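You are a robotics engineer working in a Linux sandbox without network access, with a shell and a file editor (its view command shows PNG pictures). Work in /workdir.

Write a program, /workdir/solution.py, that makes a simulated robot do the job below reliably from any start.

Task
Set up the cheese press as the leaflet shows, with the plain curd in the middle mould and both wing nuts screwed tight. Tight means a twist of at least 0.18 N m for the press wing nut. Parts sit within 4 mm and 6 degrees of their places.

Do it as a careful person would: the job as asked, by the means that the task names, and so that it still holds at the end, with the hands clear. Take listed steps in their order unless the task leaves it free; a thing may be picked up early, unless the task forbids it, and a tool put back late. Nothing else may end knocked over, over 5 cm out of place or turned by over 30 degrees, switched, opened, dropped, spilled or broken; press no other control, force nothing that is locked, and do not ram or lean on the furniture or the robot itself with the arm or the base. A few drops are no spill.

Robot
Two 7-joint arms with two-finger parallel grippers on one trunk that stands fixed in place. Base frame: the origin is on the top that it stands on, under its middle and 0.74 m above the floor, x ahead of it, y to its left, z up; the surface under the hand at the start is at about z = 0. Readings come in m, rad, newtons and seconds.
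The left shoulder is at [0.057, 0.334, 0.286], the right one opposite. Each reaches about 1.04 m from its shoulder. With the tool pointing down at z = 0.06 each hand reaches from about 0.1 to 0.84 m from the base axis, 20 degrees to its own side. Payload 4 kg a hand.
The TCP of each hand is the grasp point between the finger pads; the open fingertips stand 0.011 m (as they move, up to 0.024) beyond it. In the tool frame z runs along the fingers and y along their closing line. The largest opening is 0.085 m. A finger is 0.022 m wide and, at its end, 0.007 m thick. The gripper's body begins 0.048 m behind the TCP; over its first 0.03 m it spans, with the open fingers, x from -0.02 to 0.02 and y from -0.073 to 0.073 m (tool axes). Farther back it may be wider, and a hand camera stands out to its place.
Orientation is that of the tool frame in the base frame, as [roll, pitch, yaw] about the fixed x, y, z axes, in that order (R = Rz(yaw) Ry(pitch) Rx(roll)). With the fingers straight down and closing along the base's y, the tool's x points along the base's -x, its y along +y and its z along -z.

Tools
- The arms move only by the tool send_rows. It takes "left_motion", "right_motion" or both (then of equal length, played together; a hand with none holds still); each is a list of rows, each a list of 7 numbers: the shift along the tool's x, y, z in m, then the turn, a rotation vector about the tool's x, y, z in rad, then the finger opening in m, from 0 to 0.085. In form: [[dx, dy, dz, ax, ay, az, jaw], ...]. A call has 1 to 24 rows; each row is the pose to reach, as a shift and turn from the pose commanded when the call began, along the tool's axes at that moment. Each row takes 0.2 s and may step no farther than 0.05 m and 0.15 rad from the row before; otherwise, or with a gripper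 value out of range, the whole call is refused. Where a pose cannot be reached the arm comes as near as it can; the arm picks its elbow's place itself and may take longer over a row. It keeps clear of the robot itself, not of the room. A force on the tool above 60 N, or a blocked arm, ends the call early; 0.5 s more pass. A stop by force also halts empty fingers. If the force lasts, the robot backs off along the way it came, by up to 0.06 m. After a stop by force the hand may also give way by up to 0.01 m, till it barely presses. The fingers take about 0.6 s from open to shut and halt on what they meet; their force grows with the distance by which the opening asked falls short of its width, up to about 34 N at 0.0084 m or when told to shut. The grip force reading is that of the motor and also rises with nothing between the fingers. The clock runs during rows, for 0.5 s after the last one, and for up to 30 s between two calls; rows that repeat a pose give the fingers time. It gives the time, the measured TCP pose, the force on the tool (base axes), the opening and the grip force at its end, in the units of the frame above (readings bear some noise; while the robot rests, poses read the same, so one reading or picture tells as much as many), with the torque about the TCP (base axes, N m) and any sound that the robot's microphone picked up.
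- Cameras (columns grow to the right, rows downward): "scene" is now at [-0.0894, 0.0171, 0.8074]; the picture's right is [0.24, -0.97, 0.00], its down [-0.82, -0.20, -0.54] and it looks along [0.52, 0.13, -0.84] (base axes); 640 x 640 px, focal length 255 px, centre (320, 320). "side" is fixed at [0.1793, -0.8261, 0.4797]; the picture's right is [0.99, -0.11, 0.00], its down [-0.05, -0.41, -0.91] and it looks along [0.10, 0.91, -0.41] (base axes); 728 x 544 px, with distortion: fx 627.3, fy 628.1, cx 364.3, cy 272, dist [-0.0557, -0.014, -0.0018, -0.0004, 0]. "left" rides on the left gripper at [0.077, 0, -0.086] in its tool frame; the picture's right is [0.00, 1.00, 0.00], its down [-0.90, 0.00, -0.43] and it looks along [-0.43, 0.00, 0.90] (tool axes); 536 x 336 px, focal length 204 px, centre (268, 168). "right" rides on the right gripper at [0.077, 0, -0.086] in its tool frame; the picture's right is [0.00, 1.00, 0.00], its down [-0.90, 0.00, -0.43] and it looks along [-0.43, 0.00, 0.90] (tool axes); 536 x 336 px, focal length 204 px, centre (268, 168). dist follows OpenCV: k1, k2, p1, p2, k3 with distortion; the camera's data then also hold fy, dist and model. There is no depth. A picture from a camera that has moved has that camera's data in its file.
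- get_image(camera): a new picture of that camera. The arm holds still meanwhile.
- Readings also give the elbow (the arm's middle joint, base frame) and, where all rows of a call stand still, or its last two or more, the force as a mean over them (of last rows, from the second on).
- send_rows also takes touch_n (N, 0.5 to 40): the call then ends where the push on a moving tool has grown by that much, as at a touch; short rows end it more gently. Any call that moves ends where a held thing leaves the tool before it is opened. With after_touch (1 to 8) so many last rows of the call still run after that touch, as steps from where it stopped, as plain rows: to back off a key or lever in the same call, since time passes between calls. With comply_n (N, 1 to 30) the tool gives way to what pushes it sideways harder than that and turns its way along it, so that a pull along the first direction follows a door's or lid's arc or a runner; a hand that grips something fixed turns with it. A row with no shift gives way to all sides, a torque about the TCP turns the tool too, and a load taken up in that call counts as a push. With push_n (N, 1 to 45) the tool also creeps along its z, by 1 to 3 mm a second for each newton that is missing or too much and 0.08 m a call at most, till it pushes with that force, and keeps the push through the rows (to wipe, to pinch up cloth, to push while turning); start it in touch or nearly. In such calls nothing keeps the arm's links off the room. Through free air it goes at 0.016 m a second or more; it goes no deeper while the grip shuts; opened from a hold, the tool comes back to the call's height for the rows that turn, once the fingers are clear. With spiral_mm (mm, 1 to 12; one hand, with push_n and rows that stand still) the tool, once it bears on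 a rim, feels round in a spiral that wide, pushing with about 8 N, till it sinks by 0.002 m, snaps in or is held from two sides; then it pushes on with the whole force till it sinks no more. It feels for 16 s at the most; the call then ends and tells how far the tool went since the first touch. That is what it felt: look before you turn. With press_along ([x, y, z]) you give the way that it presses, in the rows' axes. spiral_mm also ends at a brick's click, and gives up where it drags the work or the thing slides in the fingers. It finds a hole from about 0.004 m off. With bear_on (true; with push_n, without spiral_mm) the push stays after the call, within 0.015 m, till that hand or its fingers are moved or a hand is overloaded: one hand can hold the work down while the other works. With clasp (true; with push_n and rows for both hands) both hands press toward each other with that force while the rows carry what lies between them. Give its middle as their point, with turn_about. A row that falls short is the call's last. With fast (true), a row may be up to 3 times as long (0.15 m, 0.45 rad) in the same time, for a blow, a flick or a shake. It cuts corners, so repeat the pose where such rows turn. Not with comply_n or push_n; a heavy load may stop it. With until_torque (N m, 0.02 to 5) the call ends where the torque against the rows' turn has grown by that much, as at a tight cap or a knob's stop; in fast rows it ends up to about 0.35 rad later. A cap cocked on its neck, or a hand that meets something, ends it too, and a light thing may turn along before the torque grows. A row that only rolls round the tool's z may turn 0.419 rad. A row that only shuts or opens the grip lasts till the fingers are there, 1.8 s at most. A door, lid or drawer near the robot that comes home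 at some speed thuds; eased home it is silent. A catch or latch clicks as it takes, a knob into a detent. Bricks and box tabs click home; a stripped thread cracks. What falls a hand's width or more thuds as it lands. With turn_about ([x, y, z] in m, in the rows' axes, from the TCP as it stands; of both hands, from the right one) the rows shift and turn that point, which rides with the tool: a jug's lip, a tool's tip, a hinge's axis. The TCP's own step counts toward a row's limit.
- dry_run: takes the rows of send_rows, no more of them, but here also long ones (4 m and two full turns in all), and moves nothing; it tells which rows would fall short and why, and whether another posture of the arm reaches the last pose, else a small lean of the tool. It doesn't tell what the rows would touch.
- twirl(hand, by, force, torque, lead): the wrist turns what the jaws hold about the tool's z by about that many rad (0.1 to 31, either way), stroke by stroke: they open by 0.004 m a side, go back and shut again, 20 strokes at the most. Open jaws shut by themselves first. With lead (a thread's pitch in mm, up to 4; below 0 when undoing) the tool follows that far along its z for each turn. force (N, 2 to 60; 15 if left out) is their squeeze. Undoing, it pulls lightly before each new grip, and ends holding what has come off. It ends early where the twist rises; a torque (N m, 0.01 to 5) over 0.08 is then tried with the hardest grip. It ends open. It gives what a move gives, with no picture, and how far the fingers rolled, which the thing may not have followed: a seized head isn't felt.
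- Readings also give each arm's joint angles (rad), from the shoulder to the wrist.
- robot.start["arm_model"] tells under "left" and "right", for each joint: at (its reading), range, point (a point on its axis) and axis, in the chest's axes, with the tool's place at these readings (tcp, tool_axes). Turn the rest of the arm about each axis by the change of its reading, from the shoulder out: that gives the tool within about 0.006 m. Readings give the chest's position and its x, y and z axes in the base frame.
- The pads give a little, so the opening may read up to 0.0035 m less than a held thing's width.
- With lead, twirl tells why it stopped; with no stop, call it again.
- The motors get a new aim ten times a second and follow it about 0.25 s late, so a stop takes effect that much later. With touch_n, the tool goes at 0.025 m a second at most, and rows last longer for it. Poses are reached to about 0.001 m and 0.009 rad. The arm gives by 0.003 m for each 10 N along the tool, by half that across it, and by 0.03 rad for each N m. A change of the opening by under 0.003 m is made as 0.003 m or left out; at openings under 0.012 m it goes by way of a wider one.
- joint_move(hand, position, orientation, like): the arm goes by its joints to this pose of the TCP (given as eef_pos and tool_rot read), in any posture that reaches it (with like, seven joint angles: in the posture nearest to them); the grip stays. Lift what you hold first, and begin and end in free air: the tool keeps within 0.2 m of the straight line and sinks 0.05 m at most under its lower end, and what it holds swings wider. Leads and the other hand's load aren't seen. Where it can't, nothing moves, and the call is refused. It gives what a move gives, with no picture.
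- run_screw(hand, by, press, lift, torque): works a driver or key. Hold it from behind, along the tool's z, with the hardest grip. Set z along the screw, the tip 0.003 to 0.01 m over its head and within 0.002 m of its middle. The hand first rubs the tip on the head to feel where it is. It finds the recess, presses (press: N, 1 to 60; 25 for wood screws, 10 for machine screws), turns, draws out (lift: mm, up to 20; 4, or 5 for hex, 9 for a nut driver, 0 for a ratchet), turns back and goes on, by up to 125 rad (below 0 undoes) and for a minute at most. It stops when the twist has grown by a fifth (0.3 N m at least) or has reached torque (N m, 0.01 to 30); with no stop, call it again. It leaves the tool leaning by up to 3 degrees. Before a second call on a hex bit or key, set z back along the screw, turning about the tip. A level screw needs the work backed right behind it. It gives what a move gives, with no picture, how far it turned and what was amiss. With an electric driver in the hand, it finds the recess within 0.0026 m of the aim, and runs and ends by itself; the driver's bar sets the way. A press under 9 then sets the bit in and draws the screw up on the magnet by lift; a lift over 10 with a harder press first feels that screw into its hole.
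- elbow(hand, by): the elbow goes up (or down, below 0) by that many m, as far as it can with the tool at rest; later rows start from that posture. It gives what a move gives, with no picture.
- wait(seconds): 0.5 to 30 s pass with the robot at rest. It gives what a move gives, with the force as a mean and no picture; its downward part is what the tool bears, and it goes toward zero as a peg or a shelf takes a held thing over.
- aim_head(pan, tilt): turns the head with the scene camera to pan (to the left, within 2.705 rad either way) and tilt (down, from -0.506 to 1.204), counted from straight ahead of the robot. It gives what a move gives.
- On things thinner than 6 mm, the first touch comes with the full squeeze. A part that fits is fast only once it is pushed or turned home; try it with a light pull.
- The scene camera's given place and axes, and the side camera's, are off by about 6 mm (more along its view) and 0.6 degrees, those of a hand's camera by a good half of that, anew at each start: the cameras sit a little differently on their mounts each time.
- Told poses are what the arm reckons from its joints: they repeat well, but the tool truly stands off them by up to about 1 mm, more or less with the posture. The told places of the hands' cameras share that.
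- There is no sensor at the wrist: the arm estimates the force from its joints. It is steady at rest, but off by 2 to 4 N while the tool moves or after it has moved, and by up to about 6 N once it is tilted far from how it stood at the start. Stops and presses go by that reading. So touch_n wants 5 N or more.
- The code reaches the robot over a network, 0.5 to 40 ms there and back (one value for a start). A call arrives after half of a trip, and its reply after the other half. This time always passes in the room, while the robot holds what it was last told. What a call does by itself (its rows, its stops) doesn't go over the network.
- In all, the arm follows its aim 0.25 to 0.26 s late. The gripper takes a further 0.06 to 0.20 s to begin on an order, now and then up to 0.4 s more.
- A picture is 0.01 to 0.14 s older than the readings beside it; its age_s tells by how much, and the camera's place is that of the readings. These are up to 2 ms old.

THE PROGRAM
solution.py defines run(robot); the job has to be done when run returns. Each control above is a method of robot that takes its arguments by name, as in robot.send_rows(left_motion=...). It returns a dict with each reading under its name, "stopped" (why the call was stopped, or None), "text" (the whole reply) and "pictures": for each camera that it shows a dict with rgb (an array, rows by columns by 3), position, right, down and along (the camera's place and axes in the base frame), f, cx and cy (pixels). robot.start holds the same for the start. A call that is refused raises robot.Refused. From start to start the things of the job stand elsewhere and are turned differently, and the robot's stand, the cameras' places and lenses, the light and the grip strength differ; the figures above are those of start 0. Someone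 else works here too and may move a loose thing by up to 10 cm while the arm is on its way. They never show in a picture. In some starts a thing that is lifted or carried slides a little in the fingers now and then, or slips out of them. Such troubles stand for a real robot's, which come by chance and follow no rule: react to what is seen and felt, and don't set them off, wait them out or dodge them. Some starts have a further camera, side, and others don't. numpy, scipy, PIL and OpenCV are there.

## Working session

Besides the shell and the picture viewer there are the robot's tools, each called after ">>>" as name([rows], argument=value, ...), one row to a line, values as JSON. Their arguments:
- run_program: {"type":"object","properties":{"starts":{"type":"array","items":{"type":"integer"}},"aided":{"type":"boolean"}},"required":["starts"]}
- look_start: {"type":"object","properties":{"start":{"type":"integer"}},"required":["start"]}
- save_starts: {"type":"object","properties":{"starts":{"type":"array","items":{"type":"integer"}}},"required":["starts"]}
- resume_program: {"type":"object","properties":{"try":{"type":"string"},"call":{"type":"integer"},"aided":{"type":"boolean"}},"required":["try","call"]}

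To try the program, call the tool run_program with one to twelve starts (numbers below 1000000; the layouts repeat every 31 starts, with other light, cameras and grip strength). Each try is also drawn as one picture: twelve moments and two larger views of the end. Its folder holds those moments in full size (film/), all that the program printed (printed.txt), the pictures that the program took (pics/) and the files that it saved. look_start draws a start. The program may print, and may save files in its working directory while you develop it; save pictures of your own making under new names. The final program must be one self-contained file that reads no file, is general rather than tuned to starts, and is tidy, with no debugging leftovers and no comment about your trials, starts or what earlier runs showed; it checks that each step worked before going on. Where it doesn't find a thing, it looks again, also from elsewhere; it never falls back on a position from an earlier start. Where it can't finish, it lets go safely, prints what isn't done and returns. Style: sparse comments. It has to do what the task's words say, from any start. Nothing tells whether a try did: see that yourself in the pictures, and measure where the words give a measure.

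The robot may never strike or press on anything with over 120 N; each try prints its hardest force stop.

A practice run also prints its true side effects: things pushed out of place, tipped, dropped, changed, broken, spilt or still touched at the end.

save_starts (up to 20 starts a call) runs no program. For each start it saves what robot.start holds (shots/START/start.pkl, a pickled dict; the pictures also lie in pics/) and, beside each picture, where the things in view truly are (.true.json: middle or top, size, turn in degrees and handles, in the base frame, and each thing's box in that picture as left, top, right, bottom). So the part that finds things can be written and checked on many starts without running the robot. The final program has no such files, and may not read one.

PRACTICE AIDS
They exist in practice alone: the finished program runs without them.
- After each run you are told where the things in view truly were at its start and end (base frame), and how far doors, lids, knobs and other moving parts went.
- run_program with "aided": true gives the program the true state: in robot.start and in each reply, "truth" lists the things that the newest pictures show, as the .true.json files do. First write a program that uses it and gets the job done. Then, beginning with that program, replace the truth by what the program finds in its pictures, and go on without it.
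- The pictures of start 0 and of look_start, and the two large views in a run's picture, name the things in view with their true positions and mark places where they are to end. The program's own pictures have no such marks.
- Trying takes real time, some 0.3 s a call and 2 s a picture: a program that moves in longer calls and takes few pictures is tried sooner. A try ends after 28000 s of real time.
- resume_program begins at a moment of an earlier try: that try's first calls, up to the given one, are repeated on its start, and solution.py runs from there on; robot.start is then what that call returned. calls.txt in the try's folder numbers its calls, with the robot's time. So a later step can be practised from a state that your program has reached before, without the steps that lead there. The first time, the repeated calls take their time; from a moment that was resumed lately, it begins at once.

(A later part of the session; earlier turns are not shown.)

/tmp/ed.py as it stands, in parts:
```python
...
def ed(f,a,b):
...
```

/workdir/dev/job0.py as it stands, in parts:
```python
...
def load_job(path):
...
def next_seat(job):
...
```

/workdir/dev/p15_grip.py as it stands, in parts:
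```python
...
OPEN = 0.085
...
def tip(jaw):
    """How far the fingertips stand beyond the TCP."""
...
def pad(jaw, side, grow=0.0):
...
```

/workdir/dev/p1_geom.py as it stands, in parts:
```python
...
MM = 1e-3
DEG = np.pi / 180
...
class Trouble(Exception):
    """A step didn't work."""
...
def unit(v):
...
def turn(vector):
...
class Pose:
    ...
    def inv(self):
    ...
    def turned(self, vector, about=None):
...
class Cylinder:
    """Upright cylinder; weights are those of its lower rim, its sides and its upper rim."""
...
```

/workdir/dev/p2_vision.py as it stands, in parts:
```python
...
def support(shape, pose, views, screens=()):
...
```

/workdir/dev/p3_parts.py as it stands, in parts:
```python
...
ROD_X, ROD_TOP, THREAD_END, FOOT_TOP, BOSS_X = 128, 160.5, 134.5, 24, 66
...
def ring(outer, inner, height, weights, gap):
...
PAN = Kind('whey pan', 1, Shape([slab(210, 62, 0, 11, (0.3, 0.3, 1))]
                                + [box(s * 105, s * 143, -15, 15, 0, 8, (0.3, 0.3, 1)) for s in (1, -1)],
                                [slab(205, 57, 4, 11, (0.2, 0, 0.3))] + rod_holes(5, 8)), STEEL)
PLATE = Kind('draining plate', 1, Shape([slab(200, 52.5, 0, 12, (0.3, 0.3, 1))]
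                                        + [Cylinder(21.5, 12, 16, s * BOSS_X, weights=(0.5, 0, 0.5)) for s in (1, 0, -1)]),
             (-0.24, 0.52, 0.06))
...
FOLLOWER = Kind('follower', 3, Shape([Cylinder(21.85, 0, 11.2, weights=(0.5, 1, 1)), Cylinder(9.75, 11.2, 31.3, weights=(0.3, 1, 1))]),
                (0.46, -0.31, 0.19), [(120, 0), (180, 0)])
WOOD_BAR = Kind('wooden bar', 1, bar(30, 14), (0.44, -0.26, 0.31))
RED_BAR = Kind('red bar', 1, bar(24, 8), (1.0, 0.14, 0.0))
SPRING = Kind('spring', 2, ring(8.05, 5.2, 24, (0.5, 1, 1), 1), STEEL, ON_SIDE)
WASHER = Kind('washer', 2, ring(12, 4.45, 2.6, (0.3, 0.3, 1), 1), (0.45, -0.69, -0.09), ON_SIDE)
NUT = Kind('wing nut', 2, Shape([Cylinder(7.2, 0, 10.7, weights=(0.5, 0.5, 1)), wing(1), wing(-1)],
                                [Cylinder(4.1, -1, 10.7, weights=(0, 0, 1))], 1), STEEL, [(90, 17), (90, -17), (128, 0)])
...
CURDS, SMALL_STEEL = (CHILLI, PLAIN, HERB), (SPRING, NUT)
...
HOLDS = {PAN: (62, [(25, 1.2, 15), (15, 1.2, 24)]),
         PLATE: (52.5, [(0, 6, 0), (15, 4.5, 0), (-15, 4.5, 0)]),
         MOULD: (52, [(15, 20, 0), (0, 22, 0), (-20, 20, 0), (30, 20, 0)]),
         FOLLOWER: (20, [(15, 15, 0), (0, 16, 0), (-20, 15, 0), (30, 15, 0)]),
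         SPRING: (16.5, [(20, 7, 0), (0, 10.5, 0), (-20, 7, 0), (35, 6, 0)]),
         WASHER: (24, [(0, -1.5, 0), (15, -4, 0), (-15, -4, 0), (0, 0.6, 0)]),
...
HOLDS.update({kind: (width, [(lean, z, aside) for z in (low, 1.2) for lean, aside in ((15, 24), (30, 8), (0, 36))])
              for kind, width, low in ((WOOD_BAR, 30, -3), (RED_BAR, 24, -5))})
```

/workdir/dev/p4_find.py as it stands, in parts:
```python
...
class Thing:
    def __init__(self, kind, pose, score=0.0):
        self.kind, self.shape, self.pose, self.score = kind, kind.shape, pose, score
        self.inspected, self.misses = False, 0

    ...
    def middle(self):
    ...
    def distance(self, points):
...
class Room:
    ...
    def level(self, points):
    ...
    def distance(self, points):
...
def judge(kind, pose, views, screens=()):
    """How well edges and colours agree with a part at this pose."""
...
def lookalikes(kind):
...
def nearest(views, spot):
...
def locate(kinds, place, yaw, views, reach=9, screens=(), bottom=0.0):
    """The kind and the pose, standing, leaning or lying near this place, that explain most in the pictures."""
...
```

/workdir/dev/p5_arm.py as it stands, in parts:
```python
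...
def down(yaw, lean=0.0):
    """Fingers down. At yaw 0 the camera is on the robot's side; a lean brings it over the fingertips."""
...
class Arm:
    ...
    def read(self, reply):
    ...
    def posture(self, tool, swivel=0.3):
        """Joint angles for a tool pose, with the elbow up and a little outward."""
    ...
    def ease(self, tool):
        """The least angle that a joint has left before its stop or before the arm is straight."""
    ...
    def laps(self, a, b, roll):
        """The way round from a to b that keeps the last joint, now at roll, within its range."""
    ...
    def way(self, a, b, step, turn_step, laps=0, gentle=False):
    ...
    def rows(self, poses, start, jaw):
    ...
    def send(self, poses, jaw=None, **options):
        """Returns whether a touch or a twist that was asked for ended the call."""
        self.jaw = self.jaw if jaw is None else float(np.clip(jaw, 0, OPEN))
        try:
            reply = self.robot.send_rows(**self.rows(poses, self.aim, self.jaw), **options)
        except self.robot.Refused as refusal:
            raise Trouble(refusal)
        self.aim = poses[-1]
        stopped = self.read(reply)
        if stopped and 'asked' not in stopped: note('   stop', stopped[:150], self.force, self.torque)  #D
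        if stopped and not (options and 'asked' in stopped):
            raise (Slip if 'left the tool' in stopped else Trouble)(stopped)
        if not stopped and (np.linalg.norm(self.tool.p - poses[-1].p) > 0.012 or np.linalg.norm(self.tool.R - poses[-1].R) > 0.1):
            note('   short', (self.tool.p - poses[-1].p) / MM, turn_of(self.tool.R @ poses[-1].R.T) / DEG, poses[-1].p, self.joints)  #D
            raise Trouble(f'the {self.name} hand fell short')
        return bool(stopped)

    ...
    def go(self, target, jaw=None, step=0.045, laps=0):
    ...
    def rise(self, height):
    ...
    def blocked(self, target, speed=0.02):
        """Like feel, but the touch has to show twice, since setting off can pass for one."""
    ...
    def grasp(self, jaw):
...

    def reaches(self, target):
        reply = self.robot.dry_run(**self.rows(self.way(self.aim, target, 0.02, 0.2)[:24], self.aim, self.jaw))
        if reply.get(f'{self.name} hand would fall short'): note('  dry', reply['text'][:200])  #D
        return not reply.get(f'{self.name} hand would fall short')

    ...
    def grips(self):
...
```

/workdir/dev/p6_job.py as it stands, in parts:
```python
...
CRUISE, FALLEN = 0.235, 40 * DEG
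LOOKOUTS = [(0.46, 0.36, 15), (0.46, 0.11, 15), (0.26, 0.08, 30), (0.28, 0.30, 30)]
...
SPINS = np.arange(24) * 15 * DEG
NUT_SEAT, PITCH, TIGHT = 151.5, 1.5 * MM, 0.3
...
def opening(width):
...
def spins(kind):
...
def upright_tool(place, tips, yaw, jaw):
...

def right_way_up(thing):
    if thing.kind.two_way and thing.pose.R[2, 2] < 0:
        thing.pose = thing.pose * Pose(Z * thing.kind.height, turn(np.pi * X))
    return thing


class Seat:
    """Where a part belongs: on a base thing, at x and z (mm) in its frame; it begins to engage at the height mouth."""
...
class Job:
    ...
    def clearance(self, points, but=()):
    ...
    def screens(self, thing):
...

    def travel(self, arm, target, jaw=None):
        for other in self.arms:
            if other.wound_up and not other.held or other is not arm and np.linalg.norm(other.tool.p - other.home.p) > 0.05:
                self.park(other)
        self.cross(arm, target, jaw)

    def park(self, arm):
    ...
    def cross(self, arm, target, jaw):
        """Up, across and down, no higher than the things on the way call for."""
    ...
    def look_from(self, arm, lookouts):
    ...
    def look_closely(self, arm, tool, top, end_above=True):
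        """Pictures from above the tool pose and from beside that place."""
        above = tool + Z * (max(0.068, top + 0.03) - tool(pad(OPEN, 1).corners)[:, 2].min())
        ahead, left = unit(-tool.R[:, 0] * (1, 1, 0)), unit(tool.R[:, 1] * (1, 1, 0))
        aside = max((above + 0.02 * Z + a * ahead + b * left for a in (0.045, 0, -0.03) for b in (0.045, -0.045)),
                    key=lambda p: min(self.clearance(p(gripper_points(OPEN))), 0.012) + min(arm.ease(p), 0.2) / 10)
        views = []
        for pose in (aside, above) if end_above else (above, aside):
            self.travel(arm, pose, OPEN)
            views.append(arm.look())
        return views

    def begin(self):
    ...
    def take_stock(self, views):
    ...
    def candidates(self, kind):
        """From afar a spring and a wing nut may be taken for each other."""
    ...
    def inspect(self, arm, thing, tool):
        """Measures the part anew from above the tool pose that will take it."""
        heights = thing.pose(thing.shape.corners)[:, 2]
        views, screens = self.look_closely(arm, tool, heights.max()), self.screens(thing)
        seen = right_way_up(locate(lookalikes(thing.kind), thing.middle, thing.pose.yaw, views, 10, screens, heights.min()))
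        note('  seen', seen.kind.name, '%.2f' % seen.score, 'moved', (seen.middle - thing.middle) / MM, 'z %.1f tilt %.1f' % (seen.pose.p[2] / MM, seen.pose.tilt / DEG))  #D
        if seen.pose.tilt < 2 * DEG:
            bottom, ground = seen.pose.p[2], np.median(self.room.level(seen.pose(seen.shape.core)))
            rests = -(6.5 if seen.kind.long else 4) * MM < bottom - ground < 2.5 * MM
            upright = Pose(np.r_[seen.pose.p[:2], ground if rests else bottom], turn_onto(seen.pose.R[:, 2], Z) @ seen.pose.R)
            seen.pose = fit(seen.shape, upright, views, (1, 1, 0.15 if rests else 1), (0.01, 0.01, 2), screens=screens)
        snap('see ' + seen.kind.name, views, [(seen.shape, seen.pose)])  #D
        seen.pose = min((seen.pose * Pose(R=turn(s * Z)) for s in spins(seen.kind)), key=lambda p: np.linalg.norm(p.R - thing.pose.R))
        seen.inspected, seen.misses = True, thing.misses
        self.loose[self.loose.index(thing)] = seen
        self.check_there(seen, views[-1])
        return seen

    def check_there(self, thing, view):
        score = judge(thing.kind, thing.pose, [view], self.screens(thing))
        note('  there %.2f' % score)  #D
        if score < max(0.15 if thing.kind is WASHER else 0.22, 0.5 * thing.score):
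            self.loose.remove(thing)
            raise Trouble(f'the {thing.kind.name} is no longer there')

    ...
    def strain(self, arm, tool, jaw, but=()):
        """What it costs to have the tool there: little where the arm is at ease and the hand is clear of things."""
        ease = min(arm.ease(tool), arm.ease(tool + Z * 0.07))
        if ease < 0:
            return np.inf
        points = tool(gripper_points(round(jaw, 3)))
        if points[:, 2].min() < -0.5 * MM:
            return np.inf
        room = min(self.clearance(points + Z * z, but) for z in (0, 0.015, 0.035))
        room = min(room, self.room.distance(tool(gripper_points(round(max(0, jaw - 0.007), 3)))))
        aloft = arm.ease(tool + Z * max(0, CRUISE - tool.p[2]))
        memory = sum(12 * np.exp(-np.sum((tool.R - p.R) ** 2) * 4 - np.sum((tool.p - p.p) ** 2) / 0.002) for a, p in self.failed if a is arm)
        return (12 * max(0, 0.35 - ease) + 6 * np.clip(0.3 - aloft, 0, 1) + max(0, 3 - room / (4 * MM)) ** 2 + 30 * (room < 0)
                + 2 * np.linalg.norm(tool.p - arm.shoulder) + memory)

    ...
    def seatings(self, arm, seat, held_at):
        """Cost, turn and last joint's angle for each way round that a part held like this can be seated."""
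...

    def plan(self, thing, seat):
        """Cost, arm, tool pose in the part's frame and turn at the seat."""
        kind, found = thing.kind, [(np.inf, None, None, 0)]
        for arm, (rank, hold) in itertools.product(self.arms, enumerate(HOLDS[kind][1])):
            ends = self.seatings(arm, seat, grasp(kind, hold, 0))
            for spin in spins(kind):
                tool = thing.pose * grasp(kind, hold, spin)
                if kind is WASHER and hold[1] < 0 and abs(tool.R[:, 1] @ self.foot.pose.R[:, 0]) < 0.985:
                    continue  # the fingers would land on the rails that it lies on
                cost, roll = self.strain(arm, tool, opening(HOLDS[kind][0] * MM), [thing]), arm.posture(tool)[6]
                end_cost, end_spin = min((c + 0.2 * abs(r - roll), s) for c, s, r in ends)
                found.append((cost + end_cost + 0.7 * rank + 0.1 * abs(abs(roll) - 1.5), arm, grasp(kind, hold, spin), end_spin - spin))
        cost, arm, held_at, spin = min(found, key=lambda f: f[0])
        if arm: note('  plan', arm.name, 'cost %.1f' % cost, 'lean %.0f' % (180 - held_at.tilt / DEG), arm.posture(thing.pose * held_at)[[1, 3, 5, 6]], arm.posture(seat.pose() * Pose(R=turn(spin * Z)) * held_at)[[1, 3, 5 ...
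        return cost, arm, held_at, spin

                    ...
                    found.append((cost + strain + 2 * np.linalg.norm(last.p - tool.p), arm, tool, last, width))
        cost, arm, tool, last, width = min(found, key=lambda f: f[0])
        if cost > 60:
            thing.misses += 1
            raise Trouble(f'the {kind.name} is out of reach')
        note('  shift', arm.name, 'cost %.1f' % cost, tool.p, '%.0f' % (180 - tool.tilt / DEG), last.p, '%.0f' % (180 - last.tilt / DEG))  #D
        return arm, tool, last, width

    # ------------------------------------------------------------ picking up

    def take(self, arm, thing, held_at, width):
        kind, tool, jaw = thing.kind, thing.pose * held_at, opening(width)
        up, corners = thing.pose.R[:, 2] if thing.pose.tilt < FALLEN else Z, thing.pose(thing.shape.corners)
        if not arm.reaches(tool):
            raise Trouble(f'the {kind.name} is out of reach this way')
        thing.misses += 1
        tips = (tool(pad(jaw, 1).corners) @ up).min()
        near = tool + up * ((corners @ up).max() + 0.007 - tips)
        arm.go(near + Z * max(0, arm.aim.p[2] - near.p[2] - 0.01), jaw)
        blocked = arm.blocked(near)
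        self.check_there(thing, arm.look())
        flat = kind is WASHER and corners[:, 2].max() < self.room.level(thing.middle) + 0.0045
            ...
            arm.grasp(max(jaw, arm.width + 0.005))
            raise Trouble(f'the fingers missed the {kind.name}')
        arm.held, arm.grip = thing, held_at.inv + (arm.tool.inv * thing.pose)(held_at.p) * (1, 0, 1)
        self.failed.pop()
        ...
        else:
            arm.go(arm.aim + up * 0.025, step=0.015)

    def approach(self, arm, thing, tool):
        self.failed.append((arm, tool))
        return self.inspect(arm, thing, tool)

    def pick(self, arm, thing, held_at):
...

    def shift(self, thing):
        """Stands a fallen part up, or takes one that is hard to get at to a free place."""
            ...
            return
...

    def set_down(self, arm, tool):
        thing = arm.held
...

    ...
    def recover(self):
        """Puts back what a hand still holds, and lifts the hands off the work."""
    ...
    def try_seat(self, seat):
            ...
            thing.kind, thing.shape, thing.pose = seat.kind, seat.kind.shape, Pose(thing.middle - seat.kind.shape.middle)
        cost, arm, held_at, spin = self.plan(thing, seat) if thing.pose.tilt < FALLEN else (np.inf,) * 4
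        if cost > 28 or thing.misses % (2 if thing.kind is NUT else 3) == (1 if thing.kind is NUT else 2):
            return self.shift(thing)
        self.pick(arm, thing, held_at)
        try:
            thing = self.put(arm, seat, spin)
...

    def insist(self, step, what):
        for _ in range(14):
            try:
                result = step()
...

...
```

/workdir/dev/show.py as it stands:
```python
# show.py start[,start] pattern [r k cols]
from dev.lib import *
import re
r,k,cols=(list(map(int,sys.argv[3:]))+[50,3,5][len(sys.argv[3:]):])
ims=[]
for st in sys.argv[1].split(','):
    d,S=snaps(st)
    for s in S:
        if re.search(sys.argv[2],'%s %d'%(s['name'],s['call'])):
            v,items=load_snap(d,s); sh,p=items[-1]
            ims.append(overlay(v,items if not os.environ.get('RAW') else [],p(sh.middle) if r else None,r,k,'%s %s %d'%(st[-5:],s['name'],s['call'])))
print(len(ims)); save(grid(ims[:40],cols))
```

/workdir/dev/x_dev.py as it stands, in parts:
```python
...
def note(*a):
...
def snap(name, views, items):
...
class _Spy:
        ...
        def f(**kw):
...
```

```bash
cd /workdir && ./lg 1023 "== drain" 40 170 | sed '/== mould/,$d'; for s in 1030 1035 1032 1027; do echo "--- $s"; grep -B3 -A3 "left the tool; " runs/031_start$s/log.txt | grep -v TROUBLE | cut -c1-150 | sed -E 's/; the commanded pose is now the measured one//' | head -24; done
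```

```text
  84 == draining plate [0. 0. 4.]
  84   plan left cost 1.9 lean 0 [0.63 2.22 0.46 1.01] [0.63 2.01 0.63 0.45]
  91   seen draining plate 0.76 moved [-0.19  0.14 -0.51] z 6.8 tilt 0.2
  91   there 0.69
  96   there 0.61
  98   grip 48.6 [1.93 0.82 6.66] F 18.4 jaw 43.5
  99   TROUBLE the fingers missed the draining plate [(0.0673, 0.0), (0.0851, 0.2)]
 103      steady [0.1 0.  0.1 0.1]
 104   plan left cost 2.4 lean 0 [ 0.63  2.22  0.46 -2.15] [0.63 2.01 0.63 0.45]
 115   seen draining plate 0.77 moved [-0.18  0.21 -0.39] z 7.0 tilt 0.4
 115   there 0.68
 120   there 0.64
 122   grip 48.6 [1.54 0.34 6.18] F 18.1 jaw 43.5
 123   TROUBLE the fingers missed the draining plate [(0.0673, 0.0), (0.0851, 0.2)]
 127      steady [0.  0.  0.1 0.1]
 128   plan left cost 10.9 lean 15 [0.68 2.16 0.46 1.8 ] [0.6  2.16 0.33 0.93]
 128   shift left cost 6.7 [0.38 0.43 0.03] 15 [0.43 0.4  0.03] 15
 135   seen draining plate 0.63 moved [-0.62  0.43 -0.79] z 6.9 tilt 0.5
 135   there 0.54
 135   shift left cost 6.8 [0.38 0.43 0.03] 15 [0.43 0.4  0.03] 15
 141   there 0.44
 143   grip 53.2 [-0.25  0.07 -0.25] F 20.2 jaw 43.5
 150   set down [0.43 0.45 0.02]
 150   plan left cost 2.7 lean 0 [0.68 2.05 0.55 1.31] [0.63 2.01 0.63 0.45]
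 156   seen draining plate 0.74 moved [ 0.27 -0.86 -0.69] z 6.7 tilt 0.5
 156   there 0.70
 161   there 0.59
 163   grip 52.8 [ 0.22 -0.49 -0.22] F 21.8 jaw 43.5
 176   in hand 0.73 0.69 [ 0.22  0.08  0.04 -0.33] [-0.11  0.02  1.88  1.58] w 52.8
 176   seat [ 0.61  0.1  -0.43] 0.03 support [0.79 0.74 0.26]
 183    settle 6 [-0.01  0.02  1.13  0.32  0.02 -0.33]
 184   enter False [ 0.29 -0.03  2.19] depth 7.0 release 2.0 [-1.  1.  0.]
 184   down [ 0.29 -0.03  2.19] [-1.  1.  0.]
 192   placed [ 0.61 -0.16 -0.68] yaw 0.19 tilt 3.9 judge 0.66
--- 1030
 311   there 0.48
 318      steady [0.1 1.4 1.5 1.3 1.2]
 318   grip 39.6 [ 0.29 -0.31 -0.07] F 1.2 jaw 39.0
 319    stop stopped in row 1 (right hand): the held thing left the tool [-0.3 -1.2 -1.2] [0.04 0.03 0.06]
 325   set down [ 0.31 -0.44  0.02]
 325   plan right cost 3.4 lean 0 [0.57 2.41 0.38 1.03] [0.67 1.77 0.8  0.93]
 331   seen plain curd 0.71 moved [ 0.12 -1.06  2.32] z 6.7 tilt 18.5
--- 1035
 349   there 0.61
 356      steady [2.1 0.9 1.6 1.5 1.6]
 356   grip 40.0 [-0.12  0.13  0.38] F 1.6 jaw 39.0
 357    stop stopped in row 1 (right hand): the held thing left the tool [ 0.1  0.2 -0.2] [0.02 0.02 0.07]
 363   set down [ 0.37 -0.19  0.02]
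 363   plan right cost 1.8 lean 0 [ 0.62  2.19  0.49 -1.85] [ 0.56  2.04  0.67 -2.02]
 369   seen herb curd 0.82 moved [-0.28 -0.1   1.4 ] z 7.9 tilt 0.1
 369   there 0.71
 374   there 0.64
 376    stop stopped in row 1 (right hand): the held thing left the tool [1.1 0.4 0.2] [-0.03  0.23  0.08]
 382      steady [1.3 1.2 1.2 1.2 1.1]
 382   grip 39.2 [-0.4  -0.28 -0.67] F 1.1 jaw 39.0
 398      steady [0.6 1.3 1.1 1.5]
--- 1032
 255   there 0.73
 262      steady [1.2 0.2 1.1 1.2 1.2]
 262   grip 39.6 [0.08 0.22 0.52] F 1.2 jaw 39.0
 263    stop stopped in row 1 (right hand): the held thing left the tool [ 2.5  2.7 -0.3] [-0.26  0.32  0.
 267      steady [1.2 0.7 0.6 0.7]
 273   set down [ 0.41 -0.3   0.02]
 273   plan right cost 2.1 lean 0 [0.63 2.15 0.51 1.37] [0.75 1.58 0.89 1.15]
--- 1027
 257   there 0.78
 264      steady [1.1 1.2 1.6 1.3 1.3]
 264   grip 40.0 [-0.23  0.04 -0.05] F 1.3 jaw 39.0
 266    stop stopped in row 6 (right hand): the held thing left the tool [-0.5  0.5  3.2] [-0.01  0.19 -0.
 270      steady [0.  0.2 0.1 0.1]
 274      steady [0.1 0.  0.1 0.1]
 301 stock [('wooden ', 193, 253, 11, 1, 0.9), ('red bar', 252, 269, 23, 0, 0.86), ('plain c', 415, -380, 21, 0, 0.9), ('herb cu', 414, -210, 21, 0, 0
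--
 359   there 0.76
 366      steady [1.4 1.2 1.1 1.5 1.3]
 366   grip 40.0 [ 0.57 -0.01 -0.15] F 1.3 jaw 39.0
 368    stop stopped in row 6 (right hand): the held thing left the tool [-2.8 -2.1  3.2] [ 0.23 -0.34 -0.
 372      steady [0.1 0.  0.  0. ]
 399 stock [('wooden ', 193, 253, 11, 1, 0.9), ('red bar', 252, 269, 23, 0, 0.86), ('herb cu', 414, -210, 21, 0, 0.84), ('washer', 255, -256, 18, 0, 0
 399   plan right cost 2.0 lean 0 [ 0.66  2.07  0.56 -1.48] [ 0.67  1.77  0.8  -1.43]
--
 576   there 0.68
 581   there 0.54
 583   grip 19.6 [-0.07  0.04 -0.16] F 22.7 jaw 11.0
 586    stop stopped in row 9 (right hand): the held thing left the tool [-1.   3.4  2.5] [-0.34 -0.18  0.
 590      steady [0.1 0.  0.2 0.2]
 616 stock [('wooden ', 193, 253, 11, 1, 0.9), ('red bar', 252, 269, 23, 0, 0.86), ('washer', 255, -256, 18, 0, 0.8), ('washer', 255, -196, 18, 0, 0.7
 616   plan right cost 2.1 lean 15 [0.64 2.15 0.49 1.74] [0.56 1.92 0.72 1.5 ]
--
```

```bash
cd /workdir && ./py dev/show.py 1023 'see drain' 0 1 4; sed -n '84,104p' runs/031_start1023/calls.txt | tr '\n' ';'; ls runs/031_start1023/pics | grep png | sort -n | sed -n '18,30p' | tr '\n' ' '
```

```text
8
84 150.0 s get_image;85 153.2 s send_rows;86 153.9 s send_rows;87 154.9 s wait;88 154.9 s get_image;89 156.2 s send_rows;90 157.2 s wait;91 157.2 s get_image;92 157.4 s dry_run;93 158.6 s send_rows;94 160.3 s send_rows;95 161.3 s wait;96 161.3 s get_image;97 162.9 s send_rows;98 164.0 s send_rows;99 165.3 s send_rows;100 166.3 s wait;101 167.3 s wait;102 168.3 s wait;103 169.3 s wait;104 170.0 s send_rows;062_left.png 067_left.png 076_left.png 079_left.png 082_left.png 099_left.png 102_left.png 107_left.png 110_left.png 116_left.png 129_left.png 138_left.png 144_left.png 
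```

View /workdir/pics/a.png

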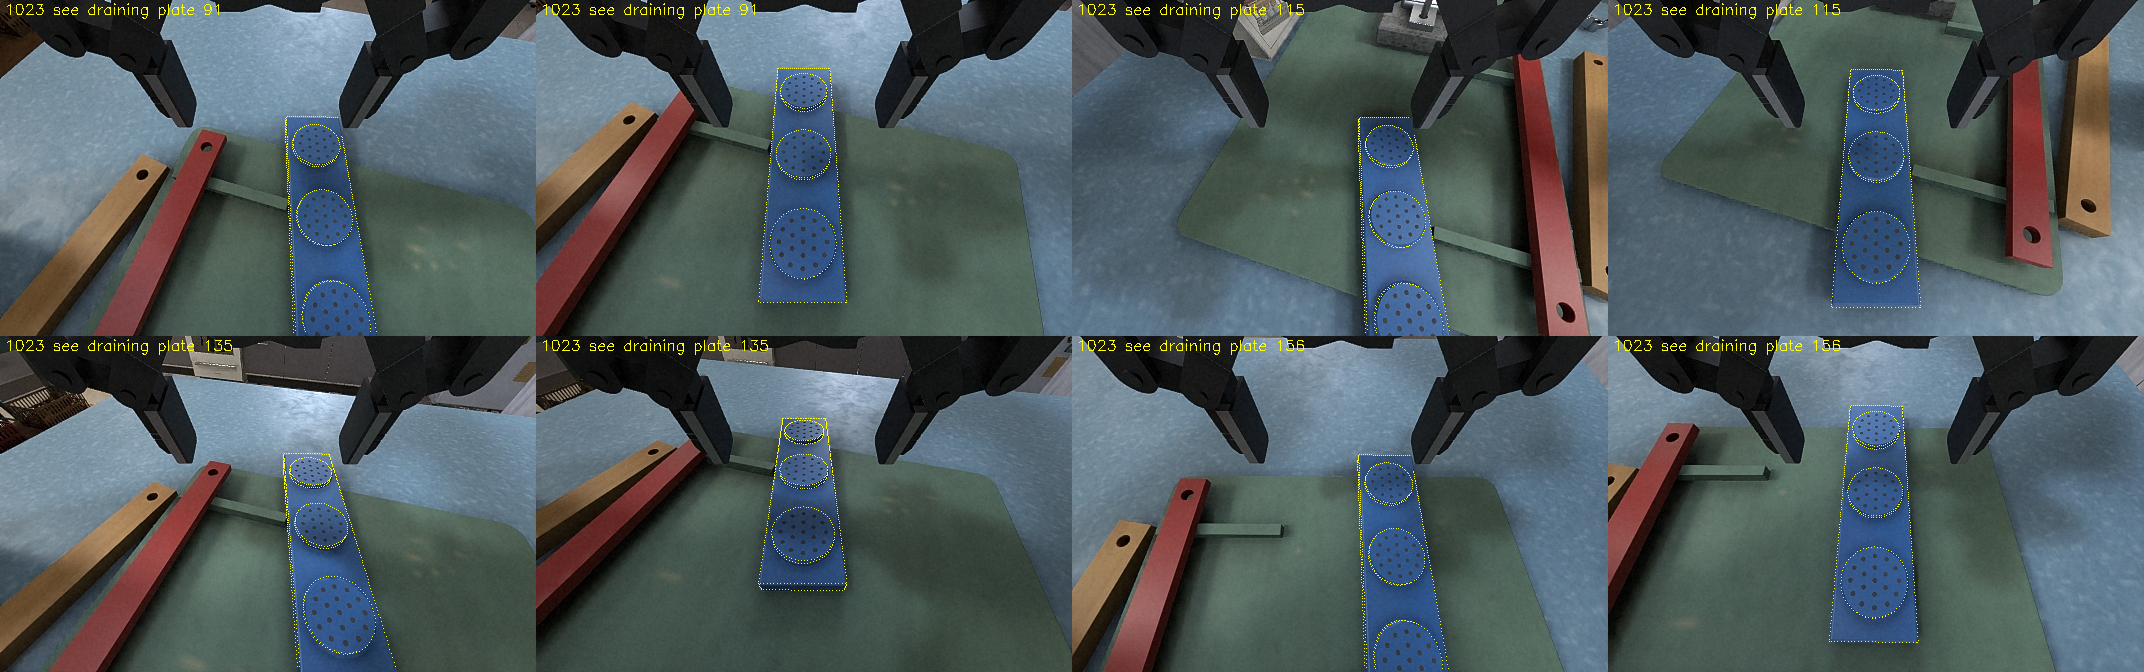

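```bash
cd /workdir && cp -r dev dev_031 && sed -n 1,25p dev/p1_geom.py && sed -n 157,192p dev/p1_geom.py && cat dev/ed.py && cat > /tmp/e1.py <<'E'
from dev.ed import ed
import re
s=open('/workdir/dev/p6_job.py').read()
a=s.index('    def plan(self, thing, seat):'); b=s.index('    # ------------------------------------------------------------ picking up')
new='''    def feasible(self, arm, *tools):
        """Whether the arm gets to these tool poses in turn, by way of the air above them."""
        self.make_way(arm)
        stops = [pose for tool in tools for pose in (aloft(tool), tool, aloft(tool))]
        return arm.reaches([aloft(arm.aim)] + stops[:-1])

    def best(self, options):
        """The cheapest of the options (cost, arm, tool poses, ...); one that the arm would fall short of costs more."""
        options = sorted(options, key=lambda o: o[0])
        for cost, arm, tools, *rest in options[:14]:
            if cost < options[0][0] + 30 and cost < 60 and self.feasible(arm, *tools):
                return cost, arm, tools, *rest
        return options[0][0] + 30, *options[0][1:]

    def plan(self, thing, seat):
        """Cost, arm, tool poses for taking and for seating, and turn at the seat."""
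        kind, found = thing.kind, []
        for arm, (rank, hold) in itertools.product(self.arms, enumerate(HOLDS[kind][1])):
            ends = self.seatings(arm, seat, grasp(kind, hold, 0))
            for spin in spins(kind):
                tool = thing.pose * grasp(kind, hold, spin)
                if kind is WASHER and hold[1] < 0 and abs(tool.R[:, 1] @ self.foot.pose.R[:, 0]) < 0.985:
                    continue  # the fingers would land on the rails that it lies on
                cost, roll = self.strain(arm, tool, opening(HOLDS[kind][0] * MM), [thing]), arm.posture(tool)[6]
                end_cost, end_spin = min((c + 0.2 * abs(r - roll), s) for c, s, r in ends)
                over_seat = aloft(seat.pose() * Pose(R=turn(end_spin * Z)) * grasp(kind, hold, 0))
                found.append((cost + end_cost + 0.7 * rank + 0.1 * abs(abs(roll) - 1.5), arm, (tool, over_seat), end_spin - spin))
        cost, arm, tools, spin = self.best(found)  #D
        note('  plan', arm.name, 'cost %.1f' % cost, 'lean %.0f' % (180 - tools[0].tilt / DEG), tools[0].p, arm.posture(tools[0])[[1, 3, 5, 6]])  #D
        return cost, arm, tools, spin  #D
        return self.best(found)

    def shift_grasps(self, thing):
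        """Cost, arm, tool pose and width of each way to take a part only to move it, with the turn that rights it."""
        kind, pose = thing.kind, thing.pose
        fallen, floor = pose.tilt > FALLEN, self.room.level(thing.middle) + 0.6 * MM
        axis = unit(np.cross(pose.R[:, 2], Z)) if FALLEN < pose.tilt < 170 * DEG else pose.R[:, 1]
        width, z, places = (np.array(v) * MM for v in (WING_TIPS if kind is NUT and fallen else SHIFT_HOLDS[kind]))
        leans = np.array([0] if kind is NUT and not fallen else [0, -15, 15, -35, 35, 55]) * DEG
        safe = np.arctan2(kind.shape.size[1], kind.height) - 18 * DEG
        for arm, spin, lean, x in itertools.product(self.arms, (0, np.pi) if fallen else spins(kind), leans, places):
            R, point = down(np.arctan2(axis[1], axis[0]) - np.pi / 2 + spin, lean), pose(np.array([x, 0, z]))
            if kind is NUT and fallen:
                point[2] += 1.5 * MM - abs(pose.R[2, 0]) * width / 2
            # A part that lies low is taken near the lower corner of the leaning fingertips.
            sine, cosine, depth = abs(np.sin(lean)), np.cos(lean), point[2] - floor
            corner = np.clip(0.011 - (depth - 4 * MM * cosine) / sine, 0, 0.006) if lean else 0
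            beyond = min(4 * MM, (depth - (0.011 - corner) * sine) / cosine)
            tool = Pose(point + (beyond - tip(width)) * R[:, 2] + np.sign(R[2, 0]) * corner * R[:, 0], R)
            cost = self.strain(arm, tool, opening(width), [thing]) + abs(lean) + 50 * abs(x) * kind.long + 6 * max(0, 2 - beyond / MM)
            turns = lean + np.array([40, 25]) * DEG if spin else np.array([68, 55, 40]) * DEG - lean
            for angle in set(turns.clip(0, pose.tilt)) if fallen else (0,):
                left = fallen * (pose.tilt - angle)
                yield cost + 3 * left + np.clip(40 * (left - safe), 0, 12), arm, tool, width, axis * angle

    def plan_shift(self, thing):
        """Cost, arm, tool poses for taking and for setting down, and width, to stand a part up or get it to a free place."""
        kind, pose, found = thing.kind, thing.pose, [(np.inf, None, (None, None), 0)]
        spots = [p for p in self.room.spots if self.clearance(p + Z * 0.01 + Cylinder.ring(8) * 0.02, [thing]) > 0.029]
        spots = sorted((p for p in spots if np.linalg.norm(p - thing.middle) > 0.03), key=lambda p: np.linalg.norm(p - thing.middle))
        yaws = np.arange(0, 2, 1 if kind.long else 0.25) * np.pi + (self.foot.pose.yaw - pose.yaw) * kind.long
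        for cost, arm, tool, width, righting in sorted(self.shift_grasps(thing), key=lambda g: g[0])[:12]:
            part, ends = pose.turned(righting) if pose.tilt > FALLEN else Pose(pose.p, turn(pose.yaw * Z)), []
            for spot, yaw in itertools.product(spots[:12:1 if kind.long else 3], yaws):
                end = part.turned(yaw * Z)
                end = end + (spot - end(kind.shape.middle)) * (1, 1, 0)
                low = np.vstack([end(kind.shape.corners), (end * pose.inv * tool)(pad(width, 1).corners)])[:, 2].min()
                end = end + Z * (spot[2] - low)
                if cost < 60 and self.clearance(end(np.vstack([kind.shape.corners, kind.shape.core])), [thing]) > 0.008:
                    last = end * pose.inv * tool
                    strain = self.strain(arm, last + Z * MM, opening(width), [thing])
                    ends.append((cost + strain + 2 * np.linalg.norm(last.p - tool.p), arm, (tool, last), width))
            found += sorted(ends, key=lambda e: e[0])[:1]
        cost, arm, (tool, last), width = self.best(found)  #D
        note('  shift', 'cost %.1f' % cost, arm and (arm.name, (pose.inv(tool(tip(width) * Z)) / MM).round(), '%.0f' % (180 - tool.tilt / DEG), last.p, '%.0f' % (180 - last.tilt / DEG)))  #D
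        return cost, arm, (tool, last), width  #D
        return self.best(found)

    def plan_drag(self, thing):
        """The level shift that gains most room round the middle of a part without running it into something."""
        points = thing.pose(np.vstack([part[0] for part in thing.shape.fixed])) + Z * 1.5 * MM
        waist = points[np.linalg.norm(points - thing.middle, axis=1) < 0.06]

        def gain(shift):
            gaps = [self.clearance(points + share * shift, [thing]) for share in np.linspace(0, 1, 6)]
            falls = self.room.level(thing.middle + 1.3 * shift) != self.room.level(thing.middle)
            return self.clearance(waist + shift, [thing]) - 0.1 * np.linalg.norm(shift) - (falls or min(gaps) < min(gaps[0], 0.003) - MM)
        return max((way * length for way in Cylinder.ring(16) for length in (0.025, 0.045, 0.07)), key=gain)

'''
s=s[:a]+new+s[b:]
a=s.index('    def shift(self, thing):'); b=s.index('    def set_down(self, arm, tool):')
s=s[:a]+'''    def shift(self, thing, neighbours=True):
        """Stands a fallen part up, or gets one that is hard to take to a free place."""
        for looked in (False, True):
            cost, arm, (tool, last), width = self.plan_shift(thing)
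            fallen = thing.pose.tilt > FALLEN
            if cost > 28 and (thing.kind.long or fallen and thing.kind not in CURDS) and (cost > 60 or thing.drags <= thing.misses):
                return self.drag(thing)
            if cost > 60:
                break
            if looked:
                self.failed.append((arm, tool))
                self.travel(arm, tool + Z * 0.06, OPEN)
                self.take(arm, thing, thing.pose.inv * tool, width)
                return self.set_down(arm, last)
            kind, thing = thing.kind, self.approach(arm, thing, tool)
            self.failed.pop()
            if thing.kind is not kind or (thing.pose.tilt > FALLEN) != fallen:
                return None
        thing.misses += 1
        close = [t for t in self.loose if t is not thing and t.distance(thing.pose(thing.shape.corners)) < 0.025]
        if neighbours and close:
            return self.shift(close[thing.misses % len(close)], False)
        self.loose.remove(thing)
        raise Trouble(f'the {thing.kind.name} is out of reach')

    def drag(self, thing):
        """Presses the shut fingers on a part that they can't get round, and slides it to where it has more room."""
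        tools = [upright_tool(thing.middle, thing.middle[2] + 0.015, yaw, 0) for yaw in SPINS]
        _, arm, (tool,) = self.best([(self.strain(arm, tool, 0, [thing]), arm, (tool,)) for arm in self.arms for tool in tools])
        thing = self.approach(arm, thing, tool)
        if not thing.kind.long and thing.pose.tilt < FALLEN:
            return
        tool, shift = upright_tool(thing.middle, thing.middle[2], tool.yaw + np.pi, 0), self.plan_drag(thing)
        thing.drags += 1
        self.travel(arm, tool + Z * 0.045, 0)
        if arm.blocked(tool + Z * -0.008, 0.012):
            start = arm.tool
            arm.send(arm.way(arm.aim, arm.aim + shift, 0.004, 1), push_n=min(16, 5 + 3 * thing.drags))
            thing.pose = thing.pose + (arm.tool.p - start.p) * (1, 1, 0)
            note('  dragged', shift / MM, (arm.tool.p - start.p) / MM, arm.force, 'from z %.1f' % ((start.p[2] - tip(0)) / MM))  #D
        arm.rise(0.04)

'''+s[b:]
open('/workdir/dev/p6_job.py','w').write(s)
ed('p6_job.py','''    def travel(self, arm, target, jaw=None):
        for other in self.arms:
            if other.wound_up and not other.held or other is not arm and np.linalg.norm(other.tool.p - other.home.p) > 0.05:
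                self.park(other)
        self.cross(arm, target, jaw)
''','''    def make_way(self, arm):
        for other in self.arms:
            if other.wound_up and not other.held or other is not arm and np.linalg.norm(other.tool.p - other.home.p) > 0.05:
                self.park(other)

    def travel(self, arm, target, jaw=None):
        self.make_way(arm)
        self.cross(arm, target, jaw)
''')
ed('p6_job.py','''def right_way_up(thing):''','''def aloft(tool):
    return tool + Z * max(0, CRUISE - tool.p[2])


def right_way_up(thing):''')
ed('p6_job.py','''        aloft = arm.ease(tool + Z * max(0, CRUISE - tool.p[2]))
''','')
ed('p6_job.py','6 * np.clip(0.3 - aloft, 0, 1) + max(0, 3 - room / (4 * MM)) ** 2 + 30 * (room < 0)\n                + 2','6 * np.clip(0.3 - arm.ease(aloft(tool)), 0, 1) + max(0, 3 - room / (4 * MM)) ** 2\n                + 30 * (room < 0) + 2')
ed('p6_job.py','''        for pose in (aside, above) if end_above else (above, aside):
            self.travel(arm, pose, OPEN)
''','''        for pose in (aside, above) if end_above else (above, aside):
            with contextlib.suppress(Short) if pose is aside else contextlib.nullcontext():
                self.travel(arm, pose, OPEN)
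''')
ed('p6_job.py','''        seen = right_way_up(locate(lookalikes(thing.kind), thing.middle, thing.pose.yaw, views, 10, screens, heights.min()))
''','''        for reach in (10, 20):
            seen = right_way_up(locate(lookalikes(thing.kind), thing.middle, thing.pose.yaw, views, reach, screens, heights.min()))
            if seen.score > 0.38:
                break
''')
ed('p6_job.py','seen.inspected, seen.misses = True, thing.misses','seen.inspected, seen.misses, seen.drags = True, thing.misses, thing.drags')
ed('p4_find.py','self.inspected, self.misses = False, 0','self.inspected, self.misses, self.drags = False, 0, 0')
ed('p6_job.py','''        note('  there %.2f' % score)  #D
''','''        note('  there %.2f support %.2f' % (score, support(thing.shape, thing.pose, [view], self.screens(thing))))  #D
        if score < 0.3: snap('there ' + thing.kind.name, [view], [(thing.shape, thing.pose)])  #D
''')
ed('p6_job.py','if not arm.reaches(tool):','if not arm.reaches([tool]):')
ed('p6_job.py','''            arm.go(arm.aim + up * 0.025, step=0.015)
''','''            try:
                arm.go(arm.aim + up * 0.025, step=0.015)
            except Slip:
                if not arm.grips():  # a light grip can pass for a slip
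                    raise
''')
ed('p6_job.py','''        cost, arm, held_at, spin = self.plan(thing, seat) if''','''        cost, arm, tools, spin = self.plan(thing, seat) if''')
ed('p6_job.py','''        self.pick(arm, thing, held_at)
        try:''','''        self.pick(arm, thing, thing.pose.inv * tools[0])
        try:''')
ed('p6_job.py','for _ in range(14):\n            try:','for _ in range(24):\n            try:')
ed('p5_arm.py',"raise Trouble(f'the {self.name} hand fell short')","raise Short(f'the {self.name} hand fell short')")
ed('p5_arm.py','''    def reaches(self, target):
        reply = self.robot.dry_run(**self.rows(self.way(self.aim, target, 0.02, 0.2)[:24], self.aim, self.jaw))
''','''    def reaches(self, stops):
        poses, roll = [self.aim], self.joints[6]
        for stop in stops:
            poses += self.way(poses[-1], stop, 0.25, 0.9, self.laps(poses[-1], stop, roll))
            roll = self.posture(stop)[6]
        try:
            reply = self.robot.dry_run(**self.rows(poses[1:25], self.aim, self.jaw))
        except self.robot.Refused:
            note('  dry refused')  #D
            return False
''')
ed('p5_arm.py',"reply['text'][:200]","reply['text'][:260]")
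ed('p3_parts.py','''(RED_BAR, 24, -5))})
''','''(RED_BAR, 24, -5))})

# For parts that are only moved or stood up: the width between the pads, the height of the grip and its places along the part.
SHIFT_HOLDS = {kind: (HOLDS[kind][0], kind.height / 2, [0]) for kind in HOLDS}
SHIFT_HOLDS.update({PAN: (62, 5.5, [0, 40, -40]), PLATE: (52.5, 8, [0, 35, -35, 70, -70]), RED_BAR: (24, 4, [0, 40, -40]),
                    WOOD_BAR: (30, 7, [0, 45, -45, 90, -90]), FOLLOWER: (44, 6, [0]), SPRING: (16.5, 16, [0]),
                    NUT: (3.5, 14.5, [18.5, -18.5])})
WING_TIPS = (38, 14, [0])
''')
E
./py /tmp/e1.py
```

```text
"""Assembles the cheese press: pan, plate, moulds, curds, followers, bars, springs, washers and wing nuts."""
import contextlib
import copy
import functools
import itertools

import cv2
import numpy as np
from scipy.spatial.transform import Rotation

MM = 1e-3
DEG = np.pi / 180
X, Y, Z = np.eye(3)


class Trouble(Exception):
    """A step didn't work."""


class Slip(Trouble):
    """The part is no longer in the fingers."""


# ---------------------------------------------------------------- poses

class Shape:
    """Convex solids less convex hollows, with sample points on their edges."""

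    def __init__(self, solids, hollows=(), gap=2.0):
        self.solids, self.hollows, self.gap = solids, list(hollows), gap * MM
        self.corners = np.vstack([s.corners for s in solids])
        self.middle = (self.corners.min(0) + self.corners.max(0)) / 2
        self.size = np.ptp(self.corners, axis=0)
        self.fixed = [e for body in solids + self.hollows for e in body.edges(self.gap)]
        core = self.middle + self.size * np.random.default_rng(0).uniform(-0.5, 0.5, (4000, 3))
        self.core = core[self.holds(core)][:200]

    def hides(self, points, eye):
        rays, hidden = eye - points, np.zeros(len(points), bool)
        gaps = [crossing(h, points, rays, 0.25 * MM) for h in self.hollows]
        for solid in self.solids:
            a, b = crossing(solid, points, rays, -0.15 * MM)
            hit = b > a
            for c, d in gaps:
                hit &= (a < c) | (b > d)
            hidden |= hit
        return hidden

    def edges(self, eye):
        """Points, tangents and weights of the edges that an eye in the shape's frame sees."""
        parts = self.fixed + [e for s in self.solids for e in s.outline(eye, self.gap)]
        points, tangents = (np.vstack([part[i] for part in parts]) for i in (0, 1))
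        weights = np.concatenate([np.full(len(p), w, float) for p, _, w in parts])
        seen = ~self.hides(points, eye)
        return points[seen], tangents[seen], weights[seen]

    def holds(self, points, margin=0.0):
        inside = np.any([depth_in(s, points) > -margin for s in self.solids], 0)
        for hollow in self.hollows:
            inside &= depth_in(hollow, points) < margin
        return inside
import sys
def ed(f,a,b):
    s=open('/workdir/dev/'+f).read(); assert s.count(a)==1,(f,a,s.count(a)); open('/workdir/dev/'+f,'w').write(s.replace(a,b))
```

```bash
cd /workdir && cat > /tmp/e2.py <<'E'
from dev.ed import ed
ed('p1_geom.py','''class Slip(Trouble):''','''class Short(Trouble):
    """The arm can't get there."""


class Slip(Trouble):''')
E
./py /tmp/e2.py; cat > dev/x_shift.py <<'E'

def _try(job, f):
    try: return f()
    except Trouble as t:
        note('  TROUBLE', t)
        for _ in range(3):
            with contextlib.suppress(Trouble):
                job.recover(); break
def _seat(job, kind):
    return Seat(kind, job.foot, *{SPRING: (ROD_X, 115.5, ROD_TOP), NUT: (ROD_X, NUT_SEAT, ROD_TOP), WOOD_BAR: (0, 101.5, ROD_TOP)}.get(kind, (0, 60, ROD_TOP)))
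def _fetch(job, kind, others):
    """try_seat up to the pick"""
    seat = _seat(job, kind)
    def step():
        mine = [t for t in job.candidates(kind) if all(np.linalg.norm(t.middle - o)>0.02 for o in others)]
        if not mine:
            views = [v for arm in job.arms for v in job.look_from(arm, LOOKOUTS)]
            job.loose = [t for t in job.loose if t.kind not in SMALL_STEEL and judge(t.kind, t.pose, nearest(views, t.middle), job.screens(t)) > 0.25]
            job.take_stock(views); return
        thing = mine[0]
        cost, arm, tools, spin = job.plan(thing, seat) if thing.pose.tilt < FALLEN else (np.inf,) * 4
        if cost > 28 or thing.misses % (2 if thing.kind is NUT else 3) == (1 if thing.kind is NUT else 2):
            return job.shift(thing)
        job.pick(arm, thing, thing.pose.inv * tools[0])
        return arm
    for k in range(8):
        arm = _try(job, step)
        if arm:
            print(kind.name, 'fetched after', k); note('  FETCHED', k); return arm
    print(kind.name, 'NOT fetched'); note('  NOT FETCHED')
def _others(job, thing):
    return [t.middle for t in job.loose if t is not thing and t.kind in lookalikes(thing.kind)]
def _run(robot):
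    job = Job(robot); job.begin()
    for thing in [t for t in job.loose if t.pose.tilt > FALLEN or t.kind is WOOD_BAR and t.middle[0] < 0.22]:
        note('== fetch', thing.kind.name)
        arm = _fetch(job, thing.kind, _others(job, thing))
        if arm: _try(job, lambda: job.set_down(arm, arm.taken_at))
    for kind in (PAN, PLATE, WOOD_BAR, RED_BAR):
        note('== drag', kind.name)
        get = lambda: [t for t in job.loose if t.kind is kind][0]
        if not any(t.kind is kind for t in job.loose): continue
        _try(job, lambda: job.drag(get()))
        arm = max(job.arms, key=lambda a: np.linalg.norm(a.tool.p - a.home.p))
        _try(job, lambda: job.inspect(arm, get(), arm.aim + Z * -0.04))
E
./mk dev/x_dev.py dev/x_shift.py && cat > /tmp/t1.py <<'E'
from dev.job0 import *
Job.feasible=lambda *a: True
def note(*a): print(*a)
import time
for p in ('031_start1039/state974.pkl','031_start1047/state929.pkl','031_start1051/state633.pkl'):
    job=load_job(p)
    for t in job.loose:
        if t.pose.tilt>FALLEN:
            t0=time.time(); job.plan_shift(t); print(t.kind.name,time.time()-t0, job.plan_drag(t))
job=load_job('031_start1034/state42.pkl')
pan=[t for t in job.loose if t.kind is PAN][0]; pan.pose=Pose((0.468,0.229,0.008),turn(-87*DEG*Z))
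job.plan(pan,next_seat(job)); job.plan_shift(pan); t0=time.time(); print(job.plan_drag(pan),time.time()-t0)
E
./py /tmp/t1.py
```

```text
1801 solution.py
wing nut 1.2351362705230713 [-0.03  0.03  0.  ]
wing nut 0.8554391860961914 [-0.03  0.03  0.  ]
spring 1.0746819972991943 [-0.03  0.    0.  ]
[0.02 0.01 0.  ] 0.5657048225402832
```

```bash
cd /workdir && sed -i 's/^def note.*/import dev.lib as L; L.note=print/' /tmp/t1.py && ./py /tmp/t1.py
```

```text
  shift cost 14.2 ('left', array([-2., -5.,  8.]), '15', array([ 0.41, -0.25,  0.03]), '55')
wing nut 1.0863544940948486 [-0.03  0.03  0.  ]
  shift cost 23.4 ('right', array([ 0., -1.,  9.]), '35', array([0.41, 0.34, 0.03]), '54')
wing nut 0.7459747791290283 [-0.03  0.03  0.  ]
  shift cost 8.5 ('left', array([ 0.,  4., 15.]), '15', array([0.4 , 0.16, 0.03]), '68')
spring 0.995924711227417 [-0.03  0.    0.  ]
  plan left cost 58.2 lean 15 [0.47 0.21 0.03] [0.74 1.99 0.42 1.3 ]
  shift cost inf None
[0.02 0.01 0.  ] 0.5111188888549805
```

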